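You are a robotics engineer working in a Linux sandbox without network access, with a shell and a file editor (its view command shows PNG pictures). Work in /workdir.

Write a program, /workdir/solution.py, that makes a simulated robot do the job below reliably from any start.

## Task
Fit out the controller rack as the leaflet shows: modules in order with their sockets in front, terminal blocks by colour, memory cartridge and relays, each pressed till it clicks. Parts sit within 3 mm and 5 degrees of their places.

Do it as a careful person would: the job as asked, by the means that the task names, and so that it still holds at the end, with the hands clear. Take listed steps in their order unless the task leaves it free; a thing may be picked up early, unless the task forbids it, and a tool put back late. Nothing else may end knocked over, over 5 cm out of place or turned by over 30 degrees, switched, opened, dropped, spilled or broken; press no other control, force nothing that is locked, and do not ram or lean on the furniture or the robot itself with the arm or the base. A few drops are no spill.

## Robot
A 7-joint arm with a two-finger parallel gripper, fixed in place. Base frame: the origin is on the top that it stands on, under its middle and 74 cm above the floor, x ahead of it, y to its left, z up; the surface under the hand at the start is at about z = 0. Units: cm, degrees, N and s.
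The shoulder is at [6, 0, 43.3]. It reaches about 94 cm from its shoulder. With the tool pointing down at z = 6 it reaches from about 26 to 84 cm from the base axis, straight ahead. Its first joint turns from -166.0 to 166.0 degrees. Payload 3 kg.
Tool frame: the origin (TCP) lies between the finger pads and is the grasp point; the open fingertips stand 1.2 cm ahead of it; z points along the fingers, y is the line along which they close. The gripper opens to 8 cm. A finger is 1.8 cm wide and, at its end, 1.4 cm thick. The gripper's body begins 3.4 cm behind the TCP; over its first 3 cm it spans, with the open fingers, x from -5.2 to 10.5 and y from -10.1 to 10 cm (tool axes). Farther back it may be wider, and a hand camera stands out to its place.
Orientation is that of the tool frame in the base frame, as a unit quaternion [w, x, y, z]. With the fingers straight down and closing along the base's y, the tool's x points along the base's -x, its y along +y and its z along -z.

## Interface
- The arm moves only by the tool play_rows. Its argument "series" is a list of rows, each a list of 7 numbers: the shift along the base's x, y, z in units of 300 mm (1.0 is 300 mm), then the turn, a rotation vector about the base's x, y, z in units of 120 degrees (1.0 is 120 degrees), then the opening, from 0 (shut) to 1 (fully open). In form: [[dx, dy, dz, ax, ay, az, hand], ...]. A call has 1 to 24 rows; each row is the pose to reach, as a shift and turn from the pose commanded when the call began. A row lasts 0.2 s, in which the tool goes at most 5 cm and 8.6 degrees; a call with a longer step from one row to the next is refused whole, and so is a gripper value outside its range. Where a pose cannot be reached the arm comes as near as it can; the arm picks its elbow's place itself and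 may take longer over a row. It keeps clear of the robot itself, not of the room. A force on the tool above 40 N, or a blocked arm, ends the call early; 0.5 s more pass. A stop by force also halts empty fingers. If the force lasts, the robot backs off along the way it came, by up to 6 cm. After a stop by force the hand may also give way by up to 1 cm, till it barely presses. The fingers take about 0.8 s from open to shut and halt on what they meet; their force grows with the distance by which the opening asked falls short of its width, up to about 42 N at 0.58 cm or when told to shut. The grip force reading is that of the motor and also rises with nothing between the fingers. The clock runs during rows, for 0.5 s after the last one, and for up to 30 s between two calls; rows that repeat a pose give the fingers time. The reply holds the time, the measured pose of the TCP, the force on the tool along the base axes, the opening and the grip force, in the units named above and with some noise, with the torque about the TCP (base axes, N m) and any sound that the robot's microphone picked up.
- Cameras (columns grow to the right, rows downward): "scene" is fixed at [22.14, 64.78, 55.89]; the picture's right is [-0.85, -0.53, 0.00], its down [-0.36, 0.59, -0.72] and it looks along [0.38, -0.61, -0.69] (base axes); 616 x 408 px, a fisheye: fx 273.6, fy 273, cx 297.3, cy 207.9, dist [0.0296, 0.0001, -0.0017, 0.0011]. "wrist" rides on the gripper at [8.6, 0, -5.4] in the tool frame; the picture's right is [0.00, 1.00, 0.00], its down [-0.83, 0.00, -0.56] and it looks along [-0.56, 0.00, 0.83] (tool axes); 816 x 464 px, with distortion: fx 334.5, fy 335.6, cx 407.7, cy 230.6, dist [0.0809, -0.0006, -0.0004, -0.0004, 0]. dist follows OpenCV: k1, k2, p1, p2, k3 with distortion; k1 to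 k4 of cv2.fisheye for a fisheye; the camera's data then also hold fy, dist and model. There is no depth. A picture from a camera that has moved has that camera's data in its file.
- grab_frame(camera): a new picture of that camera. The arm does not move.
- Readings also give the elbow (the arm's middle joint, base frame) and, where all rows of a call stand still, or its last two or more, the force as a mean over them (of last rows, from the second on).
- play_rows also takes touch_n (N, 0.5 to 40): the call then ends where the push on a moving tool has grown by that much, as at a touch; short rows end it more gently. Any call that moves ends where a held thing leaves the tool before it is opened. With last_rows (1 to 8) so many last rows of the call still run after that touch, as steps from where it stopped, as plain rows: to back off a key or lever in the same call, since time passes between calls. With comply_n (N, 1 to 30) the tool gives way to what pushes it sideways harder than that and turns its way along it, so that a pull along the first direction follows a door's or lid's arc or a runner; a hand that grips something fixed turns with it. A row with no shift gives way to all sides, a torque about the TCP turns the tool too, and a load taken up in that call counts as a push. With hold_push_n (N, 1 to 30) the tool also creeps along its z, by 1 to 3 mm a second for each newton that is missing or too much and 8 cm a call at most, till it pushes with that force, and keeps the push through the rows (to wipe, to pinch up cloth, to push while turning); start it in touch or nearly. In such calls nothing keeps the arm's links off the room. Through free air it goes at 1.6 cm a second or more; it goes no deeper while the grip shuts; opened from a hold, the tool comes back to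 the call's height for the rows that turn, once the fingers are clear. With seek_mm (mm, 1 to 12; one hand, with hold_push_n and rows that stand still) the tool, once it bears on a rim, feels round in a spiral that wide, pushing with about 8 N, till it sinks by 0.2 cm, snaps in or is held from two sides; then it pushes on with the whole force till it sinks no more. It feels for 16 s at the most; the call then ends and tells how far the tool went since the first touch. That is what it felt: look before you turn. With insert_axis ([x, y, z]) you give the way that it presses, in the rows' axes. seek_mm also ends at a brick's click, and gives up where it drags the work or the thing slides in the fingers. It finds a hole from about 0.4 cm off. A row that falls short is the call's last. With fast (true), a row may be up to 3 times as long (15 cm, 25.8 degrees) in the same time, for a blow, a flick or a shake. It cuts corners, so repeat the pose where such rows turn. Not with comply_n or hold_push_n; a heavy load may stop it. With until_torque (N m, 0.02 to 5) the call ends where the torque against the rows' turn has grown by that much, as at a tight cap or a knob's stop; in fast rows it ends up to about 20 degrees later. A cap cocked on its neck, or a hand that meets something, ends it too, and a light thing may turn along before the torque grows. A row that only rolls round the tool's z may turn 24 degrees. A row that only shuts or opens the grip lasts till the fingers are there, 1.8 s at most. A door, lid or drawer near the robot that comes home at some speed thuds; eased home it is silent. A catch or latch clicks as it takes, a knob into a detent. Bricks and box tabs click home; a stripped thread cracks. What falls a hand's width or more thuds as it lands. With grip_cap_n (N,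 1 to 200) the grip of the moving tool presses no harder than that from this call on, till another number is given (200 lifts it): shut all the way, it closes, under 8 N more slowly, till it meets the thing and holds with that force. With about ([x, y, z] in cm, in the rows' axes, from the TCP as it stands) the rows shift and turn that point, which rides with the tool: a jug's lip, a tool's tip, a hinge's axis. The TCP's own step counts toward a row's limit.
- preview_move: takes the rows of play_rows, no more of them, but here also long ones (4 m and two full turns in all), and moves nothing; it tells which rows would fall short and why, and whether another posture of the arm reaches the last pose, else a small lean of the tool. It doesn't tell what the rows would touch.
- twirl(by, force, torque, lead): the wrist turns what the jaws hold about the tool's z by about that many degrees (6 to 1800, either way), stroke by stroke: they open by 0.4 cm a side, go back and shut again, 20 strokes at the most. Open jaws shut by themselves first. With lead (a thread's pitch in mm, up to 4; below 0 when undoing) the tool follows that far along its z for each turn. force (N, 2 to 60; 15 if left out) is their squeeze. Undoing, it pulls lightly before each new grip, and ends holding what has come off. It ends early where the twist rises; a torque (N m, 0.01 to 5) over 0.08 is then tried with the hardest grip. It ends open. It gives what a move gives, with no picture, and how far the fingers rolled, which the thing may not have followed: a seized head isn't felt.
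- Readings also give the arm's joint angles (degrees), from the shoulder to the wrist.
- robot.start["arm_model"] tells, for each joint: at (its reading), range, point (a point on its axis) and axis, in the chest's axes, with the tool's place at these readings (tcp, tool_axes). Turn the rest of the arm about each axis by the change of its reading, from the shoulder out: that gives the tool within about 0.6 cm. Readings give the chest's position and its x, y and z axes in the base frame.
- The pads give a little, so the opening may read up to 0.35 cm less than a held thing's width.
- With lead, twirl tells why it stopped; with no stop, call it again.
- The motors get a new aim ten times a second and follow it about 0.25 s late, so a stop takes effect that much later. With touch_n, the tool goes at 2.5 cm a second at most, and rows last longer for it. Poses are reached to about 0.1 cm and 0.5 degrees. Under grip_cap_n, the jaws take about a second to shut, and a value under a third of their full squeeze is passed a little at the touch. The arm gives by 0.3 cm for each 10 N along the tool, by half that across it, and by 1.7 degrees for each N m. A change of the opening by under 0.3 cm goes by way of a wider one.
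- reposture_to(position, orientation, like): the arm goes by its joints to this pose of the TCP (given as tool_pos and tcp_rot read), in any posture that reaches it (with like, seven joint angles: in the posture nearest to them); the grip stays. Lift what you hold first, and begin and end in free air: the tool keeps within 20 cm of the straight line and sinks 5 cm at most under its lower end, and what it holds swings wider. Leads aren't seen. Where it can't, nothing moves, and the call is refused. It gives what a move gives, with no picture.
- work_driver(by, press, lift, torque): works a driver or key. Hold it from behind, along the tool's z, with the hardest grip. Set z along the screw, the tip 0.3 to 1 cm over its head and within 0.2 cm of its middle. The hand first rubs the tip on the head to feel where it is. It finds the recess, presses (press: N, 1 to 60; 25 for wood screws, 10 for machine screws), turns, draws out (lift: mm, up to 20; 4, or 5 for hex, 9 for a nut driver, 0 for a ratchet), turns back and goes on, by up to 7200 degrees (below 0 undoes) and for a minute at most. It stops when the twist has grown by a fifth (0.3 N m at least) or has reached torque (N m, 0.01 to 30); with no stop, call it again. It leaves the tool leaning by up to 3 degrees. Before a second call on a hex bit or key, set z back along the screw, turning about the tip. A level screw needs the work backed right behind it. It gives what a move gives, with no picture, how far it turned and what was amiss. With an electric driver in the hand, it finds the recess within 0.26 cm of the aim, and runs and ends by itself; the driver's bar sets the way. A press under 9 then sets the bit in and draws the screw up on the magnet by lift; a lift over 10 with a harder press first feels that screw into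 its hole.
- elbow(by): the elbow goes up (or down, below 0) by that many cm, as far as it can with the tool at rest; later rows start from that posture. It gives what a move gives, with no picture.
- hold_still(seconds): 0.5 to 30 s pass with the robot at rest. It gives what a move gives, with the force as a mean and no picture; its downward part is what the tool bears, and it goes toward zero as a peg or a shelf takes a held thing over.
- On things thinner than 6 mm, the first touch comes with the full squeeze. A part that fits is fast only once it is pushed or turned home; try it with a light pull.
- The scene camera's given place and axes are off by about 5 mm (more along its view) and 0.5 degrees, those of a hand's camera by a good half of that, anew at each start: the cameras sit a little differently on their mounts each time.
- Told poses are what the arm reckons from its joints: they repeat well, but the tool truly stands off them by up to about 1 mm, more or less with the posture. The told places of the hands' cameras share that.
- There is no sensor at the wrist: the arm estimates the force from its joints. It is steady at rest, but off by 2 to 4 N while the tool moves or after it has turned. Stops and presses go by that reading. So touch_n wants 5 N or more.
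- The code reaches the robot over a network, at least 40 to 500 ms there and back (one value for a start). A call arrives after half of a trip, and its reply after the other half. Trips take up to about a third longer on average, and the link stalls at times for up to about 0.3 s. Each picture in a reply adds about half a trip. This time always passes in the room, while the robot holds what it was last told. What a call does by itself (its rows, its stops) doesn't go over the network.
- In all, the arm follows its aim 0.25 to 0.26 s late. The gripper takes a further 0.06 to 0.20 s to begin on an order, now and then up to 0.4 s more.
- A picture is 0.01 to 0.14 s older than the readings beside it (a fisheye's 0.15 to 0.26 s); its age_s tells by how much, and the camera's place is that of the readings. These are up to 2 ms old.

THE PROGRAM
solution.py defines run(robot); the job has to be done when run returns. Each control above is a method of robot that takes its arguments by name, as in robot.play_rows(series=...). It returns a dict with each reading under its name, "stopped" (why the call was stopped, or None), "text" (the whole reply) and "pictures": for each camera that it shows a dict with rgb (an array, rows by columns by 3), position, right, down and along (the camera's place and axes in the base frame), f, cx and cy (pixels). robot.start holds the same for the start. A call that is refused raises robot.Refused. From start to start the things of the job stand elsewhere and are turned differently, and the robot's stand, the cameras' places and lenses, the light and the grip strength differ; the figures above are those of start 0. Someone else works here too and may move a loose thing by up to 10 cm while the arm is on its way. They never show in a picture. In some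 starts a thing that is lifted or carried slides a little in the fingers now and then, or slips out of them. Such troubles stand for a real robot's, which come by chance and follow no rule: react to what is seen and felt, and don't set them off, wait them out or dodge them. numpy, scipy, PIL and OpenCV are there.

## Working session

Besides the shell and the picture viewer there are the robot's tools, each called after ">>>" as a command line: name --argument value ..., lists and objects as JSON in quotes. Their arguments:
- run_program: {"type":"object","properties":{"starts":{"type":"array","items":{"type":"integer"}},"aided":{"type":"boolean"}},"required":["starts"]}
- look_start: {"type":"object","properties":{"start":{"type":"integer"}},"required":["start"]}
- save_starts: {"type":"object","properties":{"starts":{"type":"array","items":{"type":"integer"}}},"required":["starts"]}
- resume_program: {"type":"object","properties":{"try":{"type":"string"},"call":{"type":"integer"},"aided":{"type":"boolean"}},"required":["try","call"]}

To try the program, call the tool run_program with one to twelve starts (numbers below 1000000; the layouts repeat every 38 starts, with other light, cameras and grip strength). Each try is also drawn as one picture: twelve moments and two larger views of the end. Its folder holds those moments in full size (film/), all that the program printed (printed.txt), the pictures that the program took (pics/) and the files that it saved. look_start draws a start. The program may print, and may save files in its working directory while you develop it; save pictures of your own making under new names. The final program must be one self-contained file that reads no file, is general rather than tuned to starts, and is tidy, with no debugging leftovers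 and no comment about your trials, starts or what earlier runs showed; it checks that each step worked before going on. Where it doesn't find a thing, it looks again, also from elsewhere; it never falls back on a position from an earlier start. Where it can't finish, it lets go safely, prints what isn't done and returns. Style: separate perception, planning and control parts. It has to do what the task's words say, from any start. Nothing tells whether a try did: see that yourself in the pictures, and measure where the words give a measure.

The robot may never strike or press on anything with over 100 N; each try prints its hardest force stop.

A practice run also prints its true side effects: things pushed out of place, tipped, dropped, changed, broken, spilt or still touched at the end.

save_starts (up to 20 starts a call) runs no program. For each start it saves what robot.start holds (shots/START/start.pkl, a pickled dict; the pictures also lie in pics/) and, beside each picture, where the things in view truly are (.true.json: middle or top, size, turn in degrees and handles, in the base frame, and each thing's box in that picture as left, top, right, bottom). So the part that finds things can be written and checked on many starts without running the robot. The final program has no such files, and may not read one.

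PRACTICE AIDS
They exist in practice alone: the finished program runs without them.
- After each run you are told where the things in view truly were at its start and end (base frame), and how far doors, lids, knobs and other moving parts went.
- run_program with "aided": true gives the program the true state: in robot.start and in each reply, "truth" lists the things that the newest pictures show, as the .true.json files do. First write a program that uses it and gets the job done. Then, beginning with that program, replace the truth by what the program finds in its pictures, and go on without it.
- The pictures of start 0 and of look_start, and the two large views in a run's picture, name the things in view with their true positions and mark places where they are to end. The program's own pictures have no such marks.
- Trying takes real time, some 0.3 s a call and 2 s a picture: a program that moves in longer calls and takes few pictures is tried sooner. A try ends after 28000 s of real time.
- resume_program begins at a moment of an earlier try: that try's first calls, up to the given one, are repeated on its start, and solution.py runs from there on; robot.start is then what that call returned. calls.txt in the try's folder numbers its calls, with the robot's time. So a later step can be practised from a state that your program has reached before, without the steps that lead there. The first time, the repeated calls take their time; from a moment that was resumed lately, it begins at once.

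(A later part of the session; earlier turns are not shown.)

View /workdir/v/a.png

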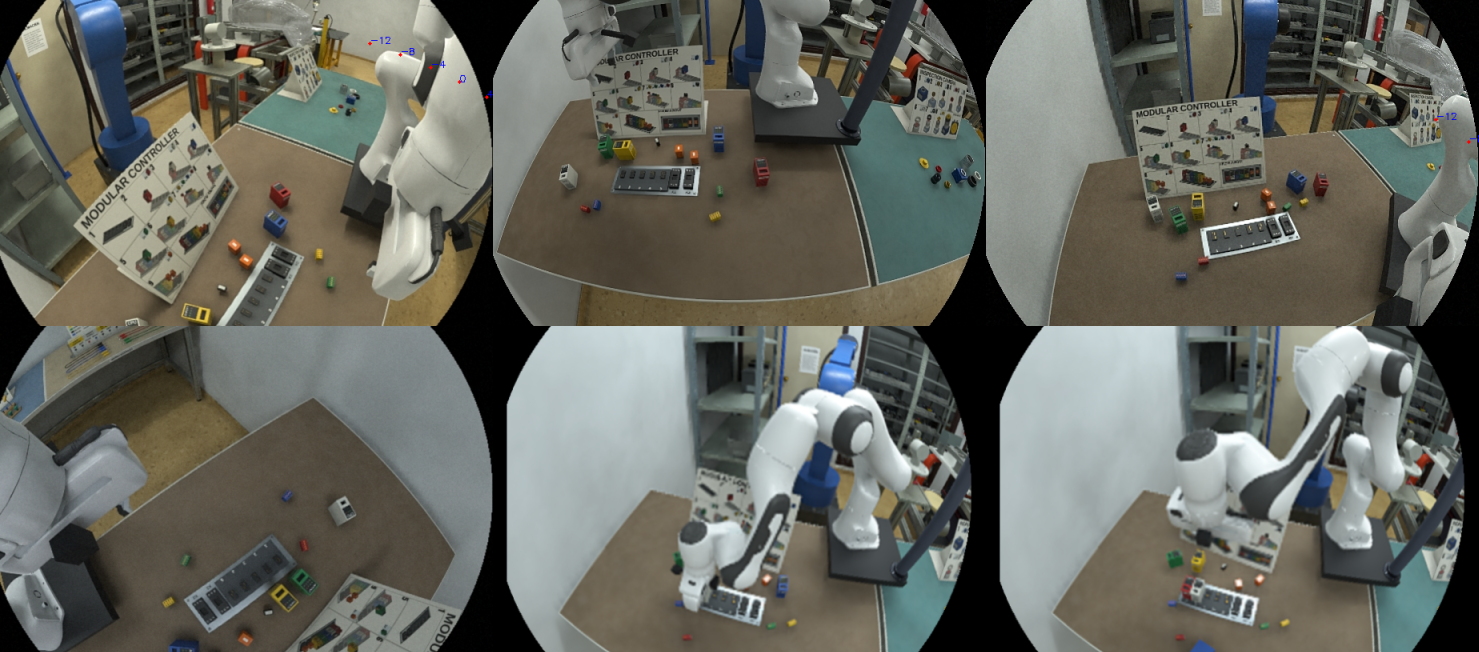

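```bash
cd /workdir && wc -l src/*.py && cat src/a_models.py
```

```text
  338 src/a_models.py
  607 src/b_perception.py
  400 src/c_planning.py
  103 src/d_control.py
  376 src/e_job.py
 1824 total
"""Fits out the controller rack: modules, terminal blocks, memory cartridge and relays.

Sections: geometry, models, perception, planning, control, the job.
Lengths are in cm and angles in degrees. A pose is a 4x4 matrix, in the base frame unless named otherwise.
"""
import copy
import functools
import itertools
from typing import NamedTuple

import cv2
import numpy as np
from scipy.optimize import least_squares
from scipy.spatial.transform import Rotation

# ======================================================================================
# Geometry
# ======================================================================================

X, Y, Z = np.eye(3)
CORNER_SIGNS = np.array(list(itertools.product((-1.0, 1.0), repeat=3)))


def turn(vector):
    """Rotation matrix of a rotation vector."""
    return Rotation.from_rotvec(vector, degrees=True).as_matrix()


def turn_vector(rotation):
    return Rotation.from_matrix(rotation).as_rotvec(degrees=True)


def make_pose(rotation=np.eye(3), position=(0, 0, 0)):
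    """A pose, or a stack of poses where a stack of rotations or positions is given."""
    pose = np.zeros((*np.broadcast_shapes(np.shape(rotation)[:-2], np.shape(position)[:-1]), 4, 4))
    pose[..., :3, :3], pose[..., :3, 3], pose[..., 3, 3] = rotation, position, 1
    return pose


def shifted(pose, offset):
    """The pose moved along the base axes."""
    return make_pose(pose[..., :3, :3], pose[..., :3, 3] + offset)


def invert(pose):
    return make_pose(pose[:3, :3].T, -pose[:3, :3].T @ pose[:3, 3])


def apply(pose, points):
    return np.asarray(points, float) @ pose[:3, :3].T + pose[:3, 3]


def length(vectors):
    return np.linalg.norm(vectors, axis=-1)


def unit(vectors):
    return vectors / (length(vectors)[..., None] + 1e-12)


def angle_between(a, b):
    return np.degrees(np.arccos(np.clip((a * b).sum(-1), -1, 1)))


def pose_gap(a, b, point=(0, 0, 0)):
    """Distance (at a point given in their own frame) and angle between two poses."""
    return length(apply(a, point) - apply(b, point)), length(turn_vector(a[:3, :3] @ b[:3, :3].T))


def levelled(pose):
    """The pose set upright on the table."""
    return make_pose(turn(Z * np.degrees(np.arctan2(pose[1, 0], pose[0, 0]))), pose[:3, 3] * (1, 1, 0))


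def ramp(value, zero, one):
    return np.clip((value - zero) / (one - zero), 0, 1)


HALF_TURN = make_pose(turn(Z * 180))
BOTH_ENDS = np.array([np.eye(4), HALF_TURN])


# ======================================================================================
# Models
# ======================================================================================

RED, ORANGE, YELLOW, GREEN, BLUE, LIGHT, DARK, BLACK, SHADE, TABLE, ANY = range(11)
PRINT_THICKNESS = 0.06


def box(x, y, z, tone=ANY, rounding=0.0):
    """A box of one tone; each extent is a (from, to) pair or a half width about zero."""
    spans = np.array([(-e, e) if np.isscalar(e) else sorted(e) for e in (x, y, z)], float)
    return spans.mean(1), (spans[:, 1] - spans[:, 0]) / 2, tone, rounding


class Shape:
    """Boxes in a common frame. The first is the body; very thin ones stand for prints and openings."""

    def __init__(self, boxes):
        self.boxes = list(boxes)
        self.centres, self.halves, self.tones, self.roundings = map(np.array, zip(*self.boxes))
        self.solid = 2 * self.halves.min(1) > PRINT_THICKNESS
        low, high = (self.centres - self.halves).min(0), (self.centres + self.halves).max(0)
        self.middle, self.size, self.radius = (low + high) / 2, high - low, length(high - low) / 2
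        self.corners = (self.centres[:, None] + CORNER_SIGNS * self.halves[:, None])[self.solid].reshape(-1, 3)
        self._edges = None

    def trace(self, origin, rays):
        """Distance along each ray to the first box that it hits (inf for none), and that box's tone."""
        inverse = (1 / np.where(abs(rays) < 1e-9, 1e-9, rays)).astype(np.float32)
        enter, leave = np.float32(0), np.float32(np.inf)
        for axis in range(3):
            middle = (self.centres[:, axis, None] - origin[axis]).astype(np.float32) * inverse[:, axis]
            half = self.halves[:, axis, None].astype(np.float32) * abs(inverse[:, axis])
            enter, leave = np.maximum(enter, middle - half), np.minimum(leave, middle + half)
        depths = np.where(enter < leave, enter, np.inf)
        depth = depths.min(0)
        return depth, np.where(np.isfinite(depth), self.tones[depths.argmin(0)], ANY)

    def edges(self):
        """Short pieces of all edges: middles, half spans, the two faces' normals and the rounding."""
        if self._edges is None:
            pieces = []
            step = np.clip(self.radius / 7, 0.3, 0.8)
            for (centre, half, tone, rounding), solid in zip(self.boxes, self.solid):
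                if not solid and tone == ANY:
                    continue
                thin = half.argmin()
                facing = np.eye(3)[thin] * np.sign(centre[thin] - self.centres[0, thin])
                for along, one, other in itertools.product(range(3), (-1, 1), (-1, 1)):
                    first, second = np.eye(3)[along - 1] * one, np.eye(3)[along - 2] * other
                    middle = centre + (first + second) * half
                    if not solid:
                        if along == thin or (first + second) @ facing < 0:
                            continue
                        first = second = facing
                    reach = half[along] - min(0.12, half[along] / 2)
                    count = max(1, round(2 * reach / step))
                    span = np.eye(3)[along] * reach / count
                    pieces += [(middle + span * (2 * k + 1 - count), span, first, second, rounding)
                               for k in range(count)]
            self._edges = [np.array(column) for column in zip(*pieces)]
        return self._edges

    def resting(self, rotation, place, level):
        """The pose with this rotation that has its middle over `place` and its lowest corner at `level`."""
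        middle = rotation @ self.middle
        lowest = (self.corners @ rotation[2]).min()
        return make_pose(rotation, (place[0] - middle[0], place[1] - middle[1], level - lowest))


class Thing:
    """A shape somewhere in the room; the pose is None while its place is unknown."""

    def __init__(self, shape, pose=None):
        self.shape, self.pose = shape, pose

    @property
    def middle(self):
        return apply(self.pose, self.shape.middle)

    def trace(self, origin, rays):
        depth, tone = np.full(len(rays), np.inf), np.full(len(rays), ANY)
        offset = self.middle - origin
        near = offset @ offset - np.maximum(rays @ offset, 0) ** 2 < self.shape.radius ** 2
        if near.any():
            depth[near], tone[near] = self.shape.trace(apply(invert(self.pose), origin), rays[near] @ self.pose[:3, :3])
        return depth, tone


class Part(Thing):
    """A thing to be fitted. Its frame lies under its middle, and `seat` is where that goes in the rack."""

    def __init__(self, name, shape, seat, reversible, push):
        super().__init__(shape)
        self.name, self.seat, self.reversible = name, np.array(seat), reversible
        self.push = push  # N, enough to make it click
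        self.seated = False
        self.sighting = np.inf  # effective distance from which its pose was measured
        self.seen_in = None
        self.last_place = None
        self.disturbed = False  # it has left the place where it stood, and may lie in any way

    def lose(self):
        if self.pose is not None:
            self.last_place, self.pose, self.disturbed = self.middle * (1, 1, 0), None, True

    def seats(self, rack_pose):
        return rack_pose @ make_pose(position=self.seat) @ BOTH_ENDS[:2 if self.reversible else 1]


def module_shape(tone, socket_width, socket_length):
    return Shape([box(1.6, 2.9, (0, 6.2), tone, 0.05),
                  box(1.39, (-0.39, 2.6), (6.19, 6.21), DARK),
                  box(socket_width / 2, (SOCKET_Y - socket_length / 2, SOCKET_Y + socket_length / 2),
                      (6.19, 6.205), SHADE),
                  box(1.3, (-2.91, -2.89), (4.6, 5.4), LIGHT),
                  box(1.1, (-2.91, -2.89), (0.9, 3.7)),
                  box(0.8, (-0.5, 2.3), (-0.005, 0.01), SHADE)])


def block_shape(tone):
    return Shape([box(1.35, 0.75, (0.6, 2.5), tone, 0.12),
                  box(1.09, 0.49, (0, 0.65), tone, 0.04),
                  box(1.1, 0.62, (2.49, 2.505))]
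                 + [box((x - 0.16, x + 0.16), 0.16, (2.49, 2.53), ORANGE) for x in (-0.9, -0.3, 0.3, 0.9)])


# The rack's x runs from slot 1 to the relays, and its y from the front to the back.
SLOT_X = -10.4 + 3.4 * np.arange(5)
RELAY_X = (7.0, 11.2)
SOCKET_Y = -1.6
BACKPLANE_TOP, MODULE_TOP = 1.4, 7.6
RIM_HEIGHT = 0.52  # a part that stops higher above its seat has not entered the socket
RESTING_LEVELS = (0, 0.37, BACKPLANE_TOP, 2.0, MODULE_TOP)

RACK = Shape([box(13.97, 5.17, (0, 0.37), LIGHT, 0.08),
              box((-12.4, 5.2), (-4.2, 3.4), (0.35, BACKPLANE_TOP), DARK, 0.19)]
             + [box((x - 0.7, x + 0.7), (-0.4, 2.2), (BACKPLANE_TOP, 2.05), DARK, 0.06) for x in SLOT_X]
             + [box((x - 1.385, x + 1.385), 3.18, (0.35, 1.95), DARK) for x in RELAY_X]
             + [box((x - 0.74, x + 0.74), 0.95, (1.94, 1.955), SHADE) for x in RELAY_X])
CARTRIDGE = Shape([box(1.1, 0.6, (0.72, 2.7), BLACK, 0.19),
                   box(0.76, 0.44, (0, 0.75), ANY, 0.04),
                   box(0.82, 0.365, (2.69, 2.72), LIGHT)])
RELAY = Shape([box(1.1, 1.4, (0.95, 4.1), ORANGE, 0.15),
               box(1.1, 1.4, (0.6, 0.97), BLACK, 0.02),
               box(0.72, 0.88, (0, 0.62)),
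               box(0.3, 0.6, (4.09, 4.12), LIGHT)])

# The leaflet's frame lies in its leaning sheet, at the middle of the lower edge.
LEAFLET_LEAN = turn(X * 62)
LEAFLET = Shape([box(21, (0, 29.7), (-0.2, 0), LIGHT)])
LEAFLET_FOOT = Shape([box(21, (0, 2), (0, 0.1), LIGHT), box(24, (-3, 0), (0, 0.1), TABLE),
                      box((-24, -21), (0, 1), (0, 0.1), TABLE), box((21, 24), (0, 1), (0, 0.1), TABLE),
                      box(24, (2, 3), (0, 0.1))])
LEAFLET_WITH_STAND = Shape([box(21.3, (-0.1, 5), (-1, 0.2)), box(21.4, (5, 30.3), (-1, 0.5)),
                            box(16, (0, 25), (-11, 0)), box(16, (0, 17), (-17, 0))])

TABLE_TOP = Shape([box(150, 150, (-10, 0))])

# The robot's own stand: mounting plate, column, foot, first link and mast.
ROBOT_STAND = Shape([box((-20, 15), (-12.7, 21.8), (6.5, 10.1)), box(9.5, 9.5, (0, 6.5)), box((-10, 13.5), 8, (10, 25)),
                     box((0.5, 11.5), 5.5, (25, 50)), box((-19, -12), (13, 20), (10, 100))])


def make_steps():
    """The leaflet's steps in order; the parts of one step may go in any order."""
    layout = (("power supply", RED, "red"), ("processor", LIGHT, None), ("input", BLUE, "blue"),
              ("output", GREEN, "green"), ("safety", YELLOW, "yellow"))
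    modules, blocks, cartridges = [], [], []
    for x, (name, tone, colour) in zip(SLOT_X, layout):
        shape = module_shape(tone, 2.27, 1.08) if colour else module_shape(tone, 1.62, 0.96)
        modules.append(Part(f"{name} module", shape, (x, 0, BACKPLANE_TOP), False, 16))
        if colour:
            blocks.append(Part(f"{colour} terminal block", block_shape(tone), (x, SOCKET_Y, MODULE_TOP - 0.6),
                               True, 10))
        else:
            cartridges.append(Part("memory cartridge", CARTRIDGE, (x, SOCKET_Y, MODULE_TOP - 0.7), True, 10))
    relays = [Part(f"relay K{k + 1}", RELAY, (x, 0, BACKPLANE_TOP), True, 17) for k, x in enumerate(RELAY_X)]
    return [[module] for module in modules] + [blocks, cartridges, relays]


# The hand in the tool frame, with a little room to spare: its body, its cable, a bracket, the camera and the wrist.
HAND = Shape([box(1.9, 10.3, (-10.2, -3.3)), box(2.3, 7.5, (-10.2, -3.25)), box(3.2, 4.5, (-11, -7)),
              box(0.7, (4, 10.6), (-12, -7)), box((-5.3, -2), 1.7, (-10, -4.5)),
              box((7.4, 9.8), 1.7, (-8.5, -4.6)), box((2, 10.7), 1.7, (-10, -5.6)), box(4.7, (-9, 4.7), (-16, -10))])
FINGER = Shape([box(0.9, (0, 1.5), (-0.65, 1.2)), box(1.0, (0.6, 2.1), (-2.0, -0.65)),
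                box(1.05, (0.9, 2.65), (-3.4, -2.0))])
FULL_OPENING = 8.0
PAD_AHEAD, TIP_AHEAD = 0.3, 1.2  # from the TCP to the middle of the pads and to the fingertips
GRIP_GIVE = 0.45  # by which the opening may read less than a held part's width
EMPTY_OPENING = 0.4  # below this, nothing is between the fingers


def finger_poses(tool, opening):
    outward = make_pose(position=np.multiply.outer(opening, Y / 2))
    return [tool @ side @ outward for side in BOTH_ENDS]


UPRIGHT = np.eye(3)
ON_A_SIDE = [turn(X * 90), turn(Y * 90), turn(X * -90), turn(Y * -90)]
UPSIDE_DOWN = turn(X * 180)


def quarter_turns_from_upright(pose):
    return int(round(angle_between(pose[:3, 2], Z) / 90))


def leans(pose):
    return abs(pose[2, :3]).max() < 0.999


def nearest_rest(rotation):
    """The nearest rotation that has one of its axes upright."""
    axis = rotation[:, abs(rotation[2]).argmax()]
    up = axis * np.sign(axis[2])
    return turn(unit(np.cross(up, Z)) * angle_between(up, Z)) @ rotation


class Obstacles:
    """The solid boxes of some things and the table, to measure clearances against."""

    def __init__(self, things):
        things = [*things, Thing(TABLE_TOP, np.eye(4))]
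        self.centres = np.vstack([apply(thing.pose, thing.shape.centres[thing.shape.solid]) for thing in things])
        self.halves = np.vstack([thing.shape.halves[thing.shape.solid] for thing in things])
        self.axes = np.array([thing.pose[:3, :3].T for thing in things for _ in range(thing.shape.solid.sum())])

    def distances(self, points):
        """From each point to each box."""
        local = (points @ self.axes.reshape(-1, 3).T).reshape(*points.shape[:-1], -1, 3)
        return length(np.maximum(abs(local - (self.axes @ self.centres[..., None])[..., 0]) - self.halves, 0))

    def clearance(self, shape, poses, enough):
        """The gap to the nearest box (below zero where they overlap) at each pose, by separating axes."""
        axes, halves = poses[:, :3, :3].swapaxes(1, 2), shape.halves[shape.solid]
        centres = shape.centres[shape.solid] @ axes + poses[:, None, :3, 3]
        pose, own, other = np.nonzero(self.distances(centres) - length(halves)[:, None] < enough)
        first, second = axes[pose], self.axes[other]
        crossed = unit(np.cross(first[:, :, None], second[:, None]).reshape(-1, 9, 3) + 1e-6)
        normals = np.concatenate([first, second, crossed], axis=1)
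        gaps = (abs(normals @ (self.centres[other] - centres[pose, own])[..., None])
                - abs(normals @ first.swapaxes(1, 2)) @ halves[own][..., None]
                - abs(normals @ second.swapaxes(1, 2)) @ self.halves[other][..., None])
        least = np.full(len(poses), float(enough))
        np.minimum.at(least, pose, gaps.max(axis=(1, 2)))
        return least

    def hand_clearance(self, tools, openings, enough):
        fingers = [self.clearance(FINGER, pose, enough) for pose in finger_poses(tools, openings)]
        return np.min([self.clearance(HAND, tools, enough), *fingers], axis=0)

    def arm_clearance(self, tools, joint_points):
        """The same for the wrist and the forearm, taken as balls."""
        elbows, wrists = joint_points[:, 3], joint_points[:, 5]
        balls = np.stack([tools[:, :3, 3] - 22 * tools[:, :3, 2], wrists, 0.7 * wrists + 0.3 * elbows], 1)
        return (self.distances(balls).min(2) - (7, 8.5, 9)).min(1)
```

```bash
cd /workdir && cat src/e_job.py
```

```text
# ======================================================================================
# The job
# ======================================================================================

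# Views of the rack from all sides: the place looked at (rack frame), the distance, the camera's side and its slant.
SURVEY = (((0, 7, 0), 46, Y, 3), ((9, 1, 0), 30, Y + X / 2, 12), ((0, 0, 0), 24, X, 22), ((-8, 2, 0), 29, -Y, 18),
          ((0, 0, 0), 20, -Y - X / 2, 28))
MOST_FITS = 3  # for each part


class Stuck(Exception):
    """The job can't go on."""


class Job:
    """Takes the parts one by one to their seats, checking each step by sight, touch and sound."""

    def __init__(self, robot):
        self.robot, self.arm = robot, Arm(robot)
        self.steps = make_steps()
        self.camera = Camera(robot.start["pictures"]["wrist"], self.arm.pose, self.arm.opening)
        self.first_view = View(self.camera, robot.start["pictures"]["wrist"], self.arm.pose, self.arm.opening)
        self.scene = Scene(self.camera, [part for step in self.steps for part in step])
        self.kinematics = Kinematics(robot.start)
        self.planner = Planner(self.kinematics, self.scene)
        self.grasp = None  # of the held part
        self.hold_seen = False  # whether the last picture showed how it sits in the fingers
        self.failed = []  # tool poses that did not work out for the part at hand

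    # ---------------------------------------------------------------- getting about

    def come_round(self):
        """Brings an arm whose elbow lies out to the side into a plain posture, round the stand's mast if need be."""
        arm, tool_at = self.arm, self.kinematics.tool_at
        ready = np.array([arm.joints[0], *READY_POSTURE])
        if abs(arm.joints[2]) > 30 and not arm.swing(tool_at(ready), ready):
            arm.glide(*map(tool_at, unhooking(arm.joints)))
            for posture in over_the_top(arm.joints):
                arm.swing(tool_at(posture), posture)

    def travel(self, goal, posture):
        """Takes a free route to the pose; tells whether the arm got there with what it held."""
        arm, held, tool_at = self.arm, self.scene.held, self.kinematics.tool_at
        load = Thing(held.shape, invert(self.grasp.hold)) if held else None
        vias = self.planner.route(arm.joints, posture, arm.opening, load)
        if vias is None:
            note("no route")
            return False
        for pose, joints in [(tool_at(via), via) for via in vias] + [(goal, posture)]:
            there = arm.swing(pose, joints)
            if there is None:
                note("refused", arm.pose[:3, 3], pose[:3, 3], joints.round())
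                between = np.linspace(arm.joints, joints, 2 + int(abs(joints - arm.joints).max() / 20))[1:-1]
                there = all(arm.glide(step) for step in [*map(tool_at, between), pose])
            if not there or (held and not self.still_held()):
                note("swing short", pose[:3, 3], arm.pose[:3, 3])
                return False
        return True

    # ---------------------------------------------------------------- looking

    def look(self):
        view = View(self.camera, *self.arm.photograph())
        note("look", len(LOG), self.arm.pose[:3, 3])
        return view

    def look_at(self, target, distance, side, slant):
        """A view of the target with the empty hand wide open, or None if no viewpoint can be reached."""
        for tool, posture in self.planner.viewpoints(target, distance, side, slant, self.arm.joints):
            if self.travel(tool, posture):
                self.arm.set_opening(FULL_OPENING)
                return self.look()
        return None

    def survey(self):
        """Finds the rack and the leaflet, calibrates the camera and takes stock of the parts in sight."""
        scene, views, sightings = self.scene, [], []

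        def add(view):
            pose = find_rack(view, scene.known(scene.rack)) if view else None
            views.extend([view] if view else [])
            if pose is not None:
                sightings.append((view, pose))
                scene.rack.pose = levelled(pose)

        add(self.first_view)
        for azimuth, reach in itertools.product((35, 70, 0, -35, -70), (52, 42)):
            if not sightings:
                outward = turn(Z * azimuth) @ X
                add(self.look_at(reach * outward, 52, -outward, 12))
        if not sightings:
            raise Stuck("did not find the rack")
        for count, (place, distance, side, slant) in enumerate(2 * SURVEY):
            if count < len(SURVEY) or len(sightings) < 4:
                rack = scene.rack.pose @ BOTH_ENDS[count // len(SURVEY)]
                add(self.look_at(apply(rack, place), distance, rack[:3, :3] @ side, slant))
                if scene.leaflet.pose is None:
                    scene.leaflet.pose = find_leaflet(views, scene.rack, scene.known())
        scene.rack.pose = calibrate(self.camera, sightings)
        scene.leaflet.pose = find_leaflet(views, scene.rack, scene.known(scene.leaflet))
        note("rack", len(sightings), scene.rack.pose[:3, 3], "leaflet", None if scene.leaflet.pose is None else scene.leaflet.pose[:3, 3])
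        for view in views:
            scene.observe(view)

    def find(self, parts, thorough):
        """Looks round till the parts are all located, first where they were last seen; tells whether they are."""
        rack = self.scene.rack.pose
        looks = [(part.last_place, distance, side, 18) for part in parts if part.last_place is not None
                 for distance, side in ((30, -Y), (38, Y))]
        looks += [(apply(rack, (x, y, 0)), 36, side, 18) for x, y, side in ((-20, 4, -Y), (20, 4, -Y), (22, -6, -X))]
        if thorough:
            looks += [(apply(rack, (x, 0, 2)), 19, side, 25) for x, side in ((5, X), (-5, -Y), (-3, Y), (-10, -X))]
            looks += [(apply(rack, (x, y, 0)), 30, side, 18)
                      for y, side in ((-14, -Y), (12, Y), (-34, Y)) for x in (-36, -12, 12, 36)]
        for target, distance, side, slant in looks:
            if any(part.pose is None for part in parts):
                view = self.look_at(target, distance, rack[:3, :3] @ side, slant)
                if view:
                    self.scene.observe(view)
        return all(part.pose is not None for part in parts)

    def look_in_hand(self):
        """Measures how the part sits in the fingers; returns the view, or None if it no longer sits as it did."""
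        view, part, hold = self.look(), self.scene.held, self.grasp.hold
        if not self.still_held():
            return None
        grip = self.scene.locate_held(view, invert(hold))
        self.hold_seen = grip is not None
        if self.hold_seen:
            self.grasp = self.grasp._replace(hold=invert(grip))
        part.pose = view.tool @ invert(self.grasp.hold)
        self.scene.observe(view)
        distance, angle = pose_gap(hold, self.grasp.hold)
        return view if distance < 0.3 and angle < 3 else None

    def inspect(self):
        """Looks the fitted parts over, and counts those that don't sit right as loose again."""
        scene, verdicts = self.scene, {part: [] for part in self.scene.parts if part.seated}
        for side in (X / 2 - Y, -X - Y, X + Y):
            if all(True in verdict for verdict in verdicts.values()):
                break
            view = self.look_at(scene.rack.middle + 4 * Z, 26, scene.rack.pose[:3, :3] @ side, 20)
            for part, verdict in verdicts.items():
                verdict.append(scene.sits_right(part, view) if view else None)
        for part, verdict in verdicts.items():
            if False in verdict and True not in verdict:
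                note("NOT IN SEAT", part.name)
                part.seated = False
                part.lose()

    # ---------------------------------------------------------------- taking a part

    def hover_over(self, part, may_seat):
        """Brings the open hand over the part and sees it from there; returns the transfer to carry out, or None."""
        arm, scene, view = self.arm, self.scene, None
        sides = iter((-Y, X, Y, -X))
        for _ in range(10):
            strays = [other for other in scene.missing() if other.last_place is not None]
            if strays or part.pose is None:
                self.find(strays, thorough=False)
                if not self.find([part], thorough=True):
                    return None
                for other in scene.missing():
                    other.last_place = None
                view = None
            plan = self.planner.fetch(part, may_seat, arm.joints, self.failed)
            if plan is None:
                note("no plan", part.name)
                side = next(sides, None)
                if side is None:
                    return None
                closer, view = self.look_at(part.middle, 17, scene.rack.pose[:3, :3] @ side, 20), None
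                if closer:
                    scene.observe(closer)
                continue
            note("plan", part.name, "%.1f" % plan.cost, plan.seats, plan.grasp.hold[:3, 3], plan.grasp.hold[:3, 1], plan.grasp.hold[:3, 2], "%.1f" % plan.grasp.opening, plan.pick.posture.round())
            distance, angle = pose_gap(arm.pose, plan.pick.hover)
            near = view is not None and distance < 2.5 and angle < 18
            if near or plan.grasp.opening < arm.asked_opening:
                arm.set_opening(plan.grasp.opening)
            if near:
                return plan
            view = None
            if self.travel(plan.pick.hover, plan.pick.posture):
                arm.set_opening(plan.grasp.opening)
                view = self.look()
                scene.observe(view)
                if part.seen_in is not view:
                    note("not confirmed", part.name)
                    part.lose()
                    self.failed.append(plan.pick.contact)
            else:
                self.failed.append(plan.pick.contact)
        return None

    def pick_up(self, part, plan):
        """Goes down from the hover, grips the part and lifts it; tells whether it is held."""
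        arm, grasp = self.arm, plan.grasp
        if arm.glide(plan.pick.hover, plan.pick.contact, step=0.45, touch_n=TOUCH):
            arm.set_opening(0)
            note("   grip", arm.opening, "%.2f" % grasp.width, arm.pose[:3, 3] - plan.pick.contact[:3, 3], arm.force)
            if grasp.width - GRIP_GIVE < arm.opening < grasp.opening - 0.2:
                hold = grasp.hold @ invert(plan.pick.contact) @ arm.pose
                self.grasp = grasp._replace(hold=squared(part.shape, hold, arm.opening), width=arm.opening)
                self.scene.held = part
                part.lose()
            else:
                arm.set_opening(grasp.opening)
        if not self.scene.held:
            note("MISSED", part.name, arm.pose[:3, 3] - plan.pick.contact[:3, 3])
            self.failed.append(plan.pick.contact)
            part.sighting, part.disturbed = np.inf, True
        arm.glide(plan.pick.hover, step=1.2)
        return self.still_held()

    def still_held(self):
        """Checks the grip; a part that has slipped out is to be looked for under the hand."""
        part = self.scene.held
        if part and self.arm.opening < EMPTY_OPENING:
            note("SLIPPED", part.name, self.arm.pose[:3, 3], self.arm.opening)
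            part.pose, self.scene.held = self.arm.pose, None
            part.lose()
        return self.scene.held is not None

    # ---------------------------------------------------------------- placing a part

    def deliver(self, part, may_seat):
        """Brings the held part to its seat, or sets it down on the table if it can't be seated as it is held."""
        self.hold_seen = True
        for attempt in range(7):
            part.pose = self.arm.pose @ invert(self.grasp.hold)
            may_seat = may_seat and self.hold_seen and attempt < 3
            plan = self.planner.transfer(part, self.grasp.select(np.newaxis), may_seat, self.arm.joints, self.failed)
            if plan is None:
                break
            note("deliver", part.name, "%.1f" % plan.cost, plan.seats, plan.place.hover[:3, 3], plan.place.posture.round())
            if self.travel(plan.place.hover, plan.place.posture):
                (self.insert if plan.seats else self.set_down)(part, plan)
            elif self.still_held():
                self.failed.append(plan.place.contact)
            if not self.still_held():
                return
        self.let_go()

    def insert(self, part, plan):
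        arm, scene = self.arm, self.scene
        view = self.look_in_hand()
        if view is None or not self.hold_seen:
            return
        goal = scene.locate_rack(view) @ invert(scene.rack.pose) @ plan.target @ self.grasp.hold
        hover = shifted(goal, (arm.aim[2, 3] - goal[2, 3]) * Z)
        if arm.glide(hover, shifted(goal, 1.3 * Z), step=0.5, touch_n=TOUCH) and self.still_held():
            part.seated = arm.press_home(goal, part.push)
        if part.seated:
            self.release(part, plan.target)
        arm.glide(shifted(arm.aim, (hover[2, 3] + 1 - arm.aim[2, 3]) * Z), step=1.5)

    def set_down(self, part, plan):
        arm = self.arm
        if self.look_in_hand() is None:
            return
        if not self.hold_seen:
            self.lower_and_open(part)
            return
        goal = plan.target @ self.grasp.hold
        arm.glide(shifted(goal, (arm.aim[2, 3] - goal[2, 3]) * Z), goal, step=0.25, touch_n=TOUCH)
        note("   set", arm.pose[:3, 3] - goal[:3, 3], arm.force)
        if self.still_held() and arm.is_at(goal, 0.5):
            middle = apply(plan.target, part.shape.middle)
            self.release(part, part.shape.resting(nearest_rest(plan.target[:3, :3]), middle, 0))
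        arm.glide(shifted(arm.aim, PICK_HOVER * Z), step=1.5)

    def let_go(self):
        """Puts down whatever is held just as it is held, on bare table if that can be reached."""
        part = self.scene.held
        if part:
            part.pose = self.arm.pose @ invert(self.grasp.hold)
            for tool, posture in self.planner.over_bare_table(part, self.arm.pose, self.arm.joints):
                if not self.still_held() or self.travel(tool, posture):
                    break
        if self.still_held():
            self.lower_and_open(part)

    def lower_and_open(self, part):
        note("LET GO", part.name)
        arm, above = self.arm, self.arm.aim
        arm.glide(shifted(above, (1.4 - above[2, 3]) * Z), step=0.25, touch_n=TOUCH)
        self.release(part, arm.pose)
        part.lose()
        arm.glide(shifted(above, 3 * Z), step=1.5)

    def release(self, part, pose):
        self.arm.set_opening(self.grasp.opening)
        part.pose, part.sighting, self.scene.held = pose, np.inf, None

    def press_on(self, part):
        """Presses with the shut fingertips on a part that sits in its seat."""
        arm, stop = self.arm, self.planner.fingertip_stop(part, self.arm.joints)
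        arm.set_opening(0)
        if stop and self.travel(stop.hover, stop.posture):
            arm.glide(shifted(stop.contact, -part.push / ARM_STIFFNESS * Z), step=0.25, touch_n=part.push)
            note("   PRESS", part.name, arm.pose[:3, 3] - stop.contact[:3, 3], arm.force)
            arm.glide(stop.hover)

    # ---------------------------------------------------------------- the leaflet's steps

    def move(self, part, may_seat):
        """One transfer of the part; tells whether there was a way to try."""
        plan = self.hover_over(part, may_seat)
        if plan and self.pick_up(part, plan):
            self.deliver(part, plan.seats)
        return plan is not None

    def make_room(self, part):
        """Sets aside the loose part that stands nearest to one that can't be got at; tells whether there is one."""
        if part.pose is None:
            return False
        gaps = {other: length(other.middle - part.middle) for other in self.scene.loose()
                if other is not part and other.pose is not None}
        return min(gaps.values(), default=np.inf) < 8 and self.move(min(gaps, key=gaps.get), may_seat=False)

    def unlatched(self):
        """How many of the parts in their seats were heard to come loose since they clicked."""
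        return sum(part.seated for part in self.scene.parts) - (self.arm.clicks - self.arm.pops)

    def fit(self, part):
        """Moves the part till it is seated; if something is heard to come loose meanwhile, makes it fast again."""
        self.failed, pops = [], self.arm.pops
        for _ in range(5):
            tried = self.move(part, may_seat=True) or self.make_room(part)
            if not tried or part.seated or self.arm.pops > pops:
                break
        if self.arm.pops > pops:
            self.inspect()
            for other in sorted(self.scene.parts, key=lambda other: length(other.seat - part.seat)):
                if other.seated and self.unlatched() > 0:
                    self.press_on(other)

    def due(self):
        """The parts still to go in of the first step that isn't complete."""
        left = ([part for part in step if not part.seated] for step in self.steps)
        return next(filter(None, left), [])

    def carry_out(self):
        scene = self.scene
        self.come_round()
        self.survey()
        self.find(scene.parts, thorough=False)
        for part in scene.parts:
            if part.reversible and part.pose is not None and self.planner.will_be_hemmed_in(part, self.arm.joints):
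                note("hemmed in", part.name)
                self.move(part, may_seat=False)
        fits = dict.fromkeys(scene.parts, 0)
        while self.due():
            part = min(self.due(), key=fits.get)
            if fits[part] == MOST_FITS:
                raise Stuck(f"could not fit the {part.name}")
            fits[part] += 1
            self.fit(part)
        self.inspect()


def run(robot):
    job = Job(robot)
    try:
        job.carry_out()
    except (Stuck, robot.Refused) as reason:
        job.let_go()
        print(f"Stopped: {reason}.")
    left = [part.name for part in job.scene.parts if not part.seated]
    if left:
        print(f"Not fitted: {', '.join(left)}.")
    elif job.unlatched() > 0:
        print("All parts are in place, but one came loose and was not heard to click again.")
    else:
        print("All parts are fitted.")
```

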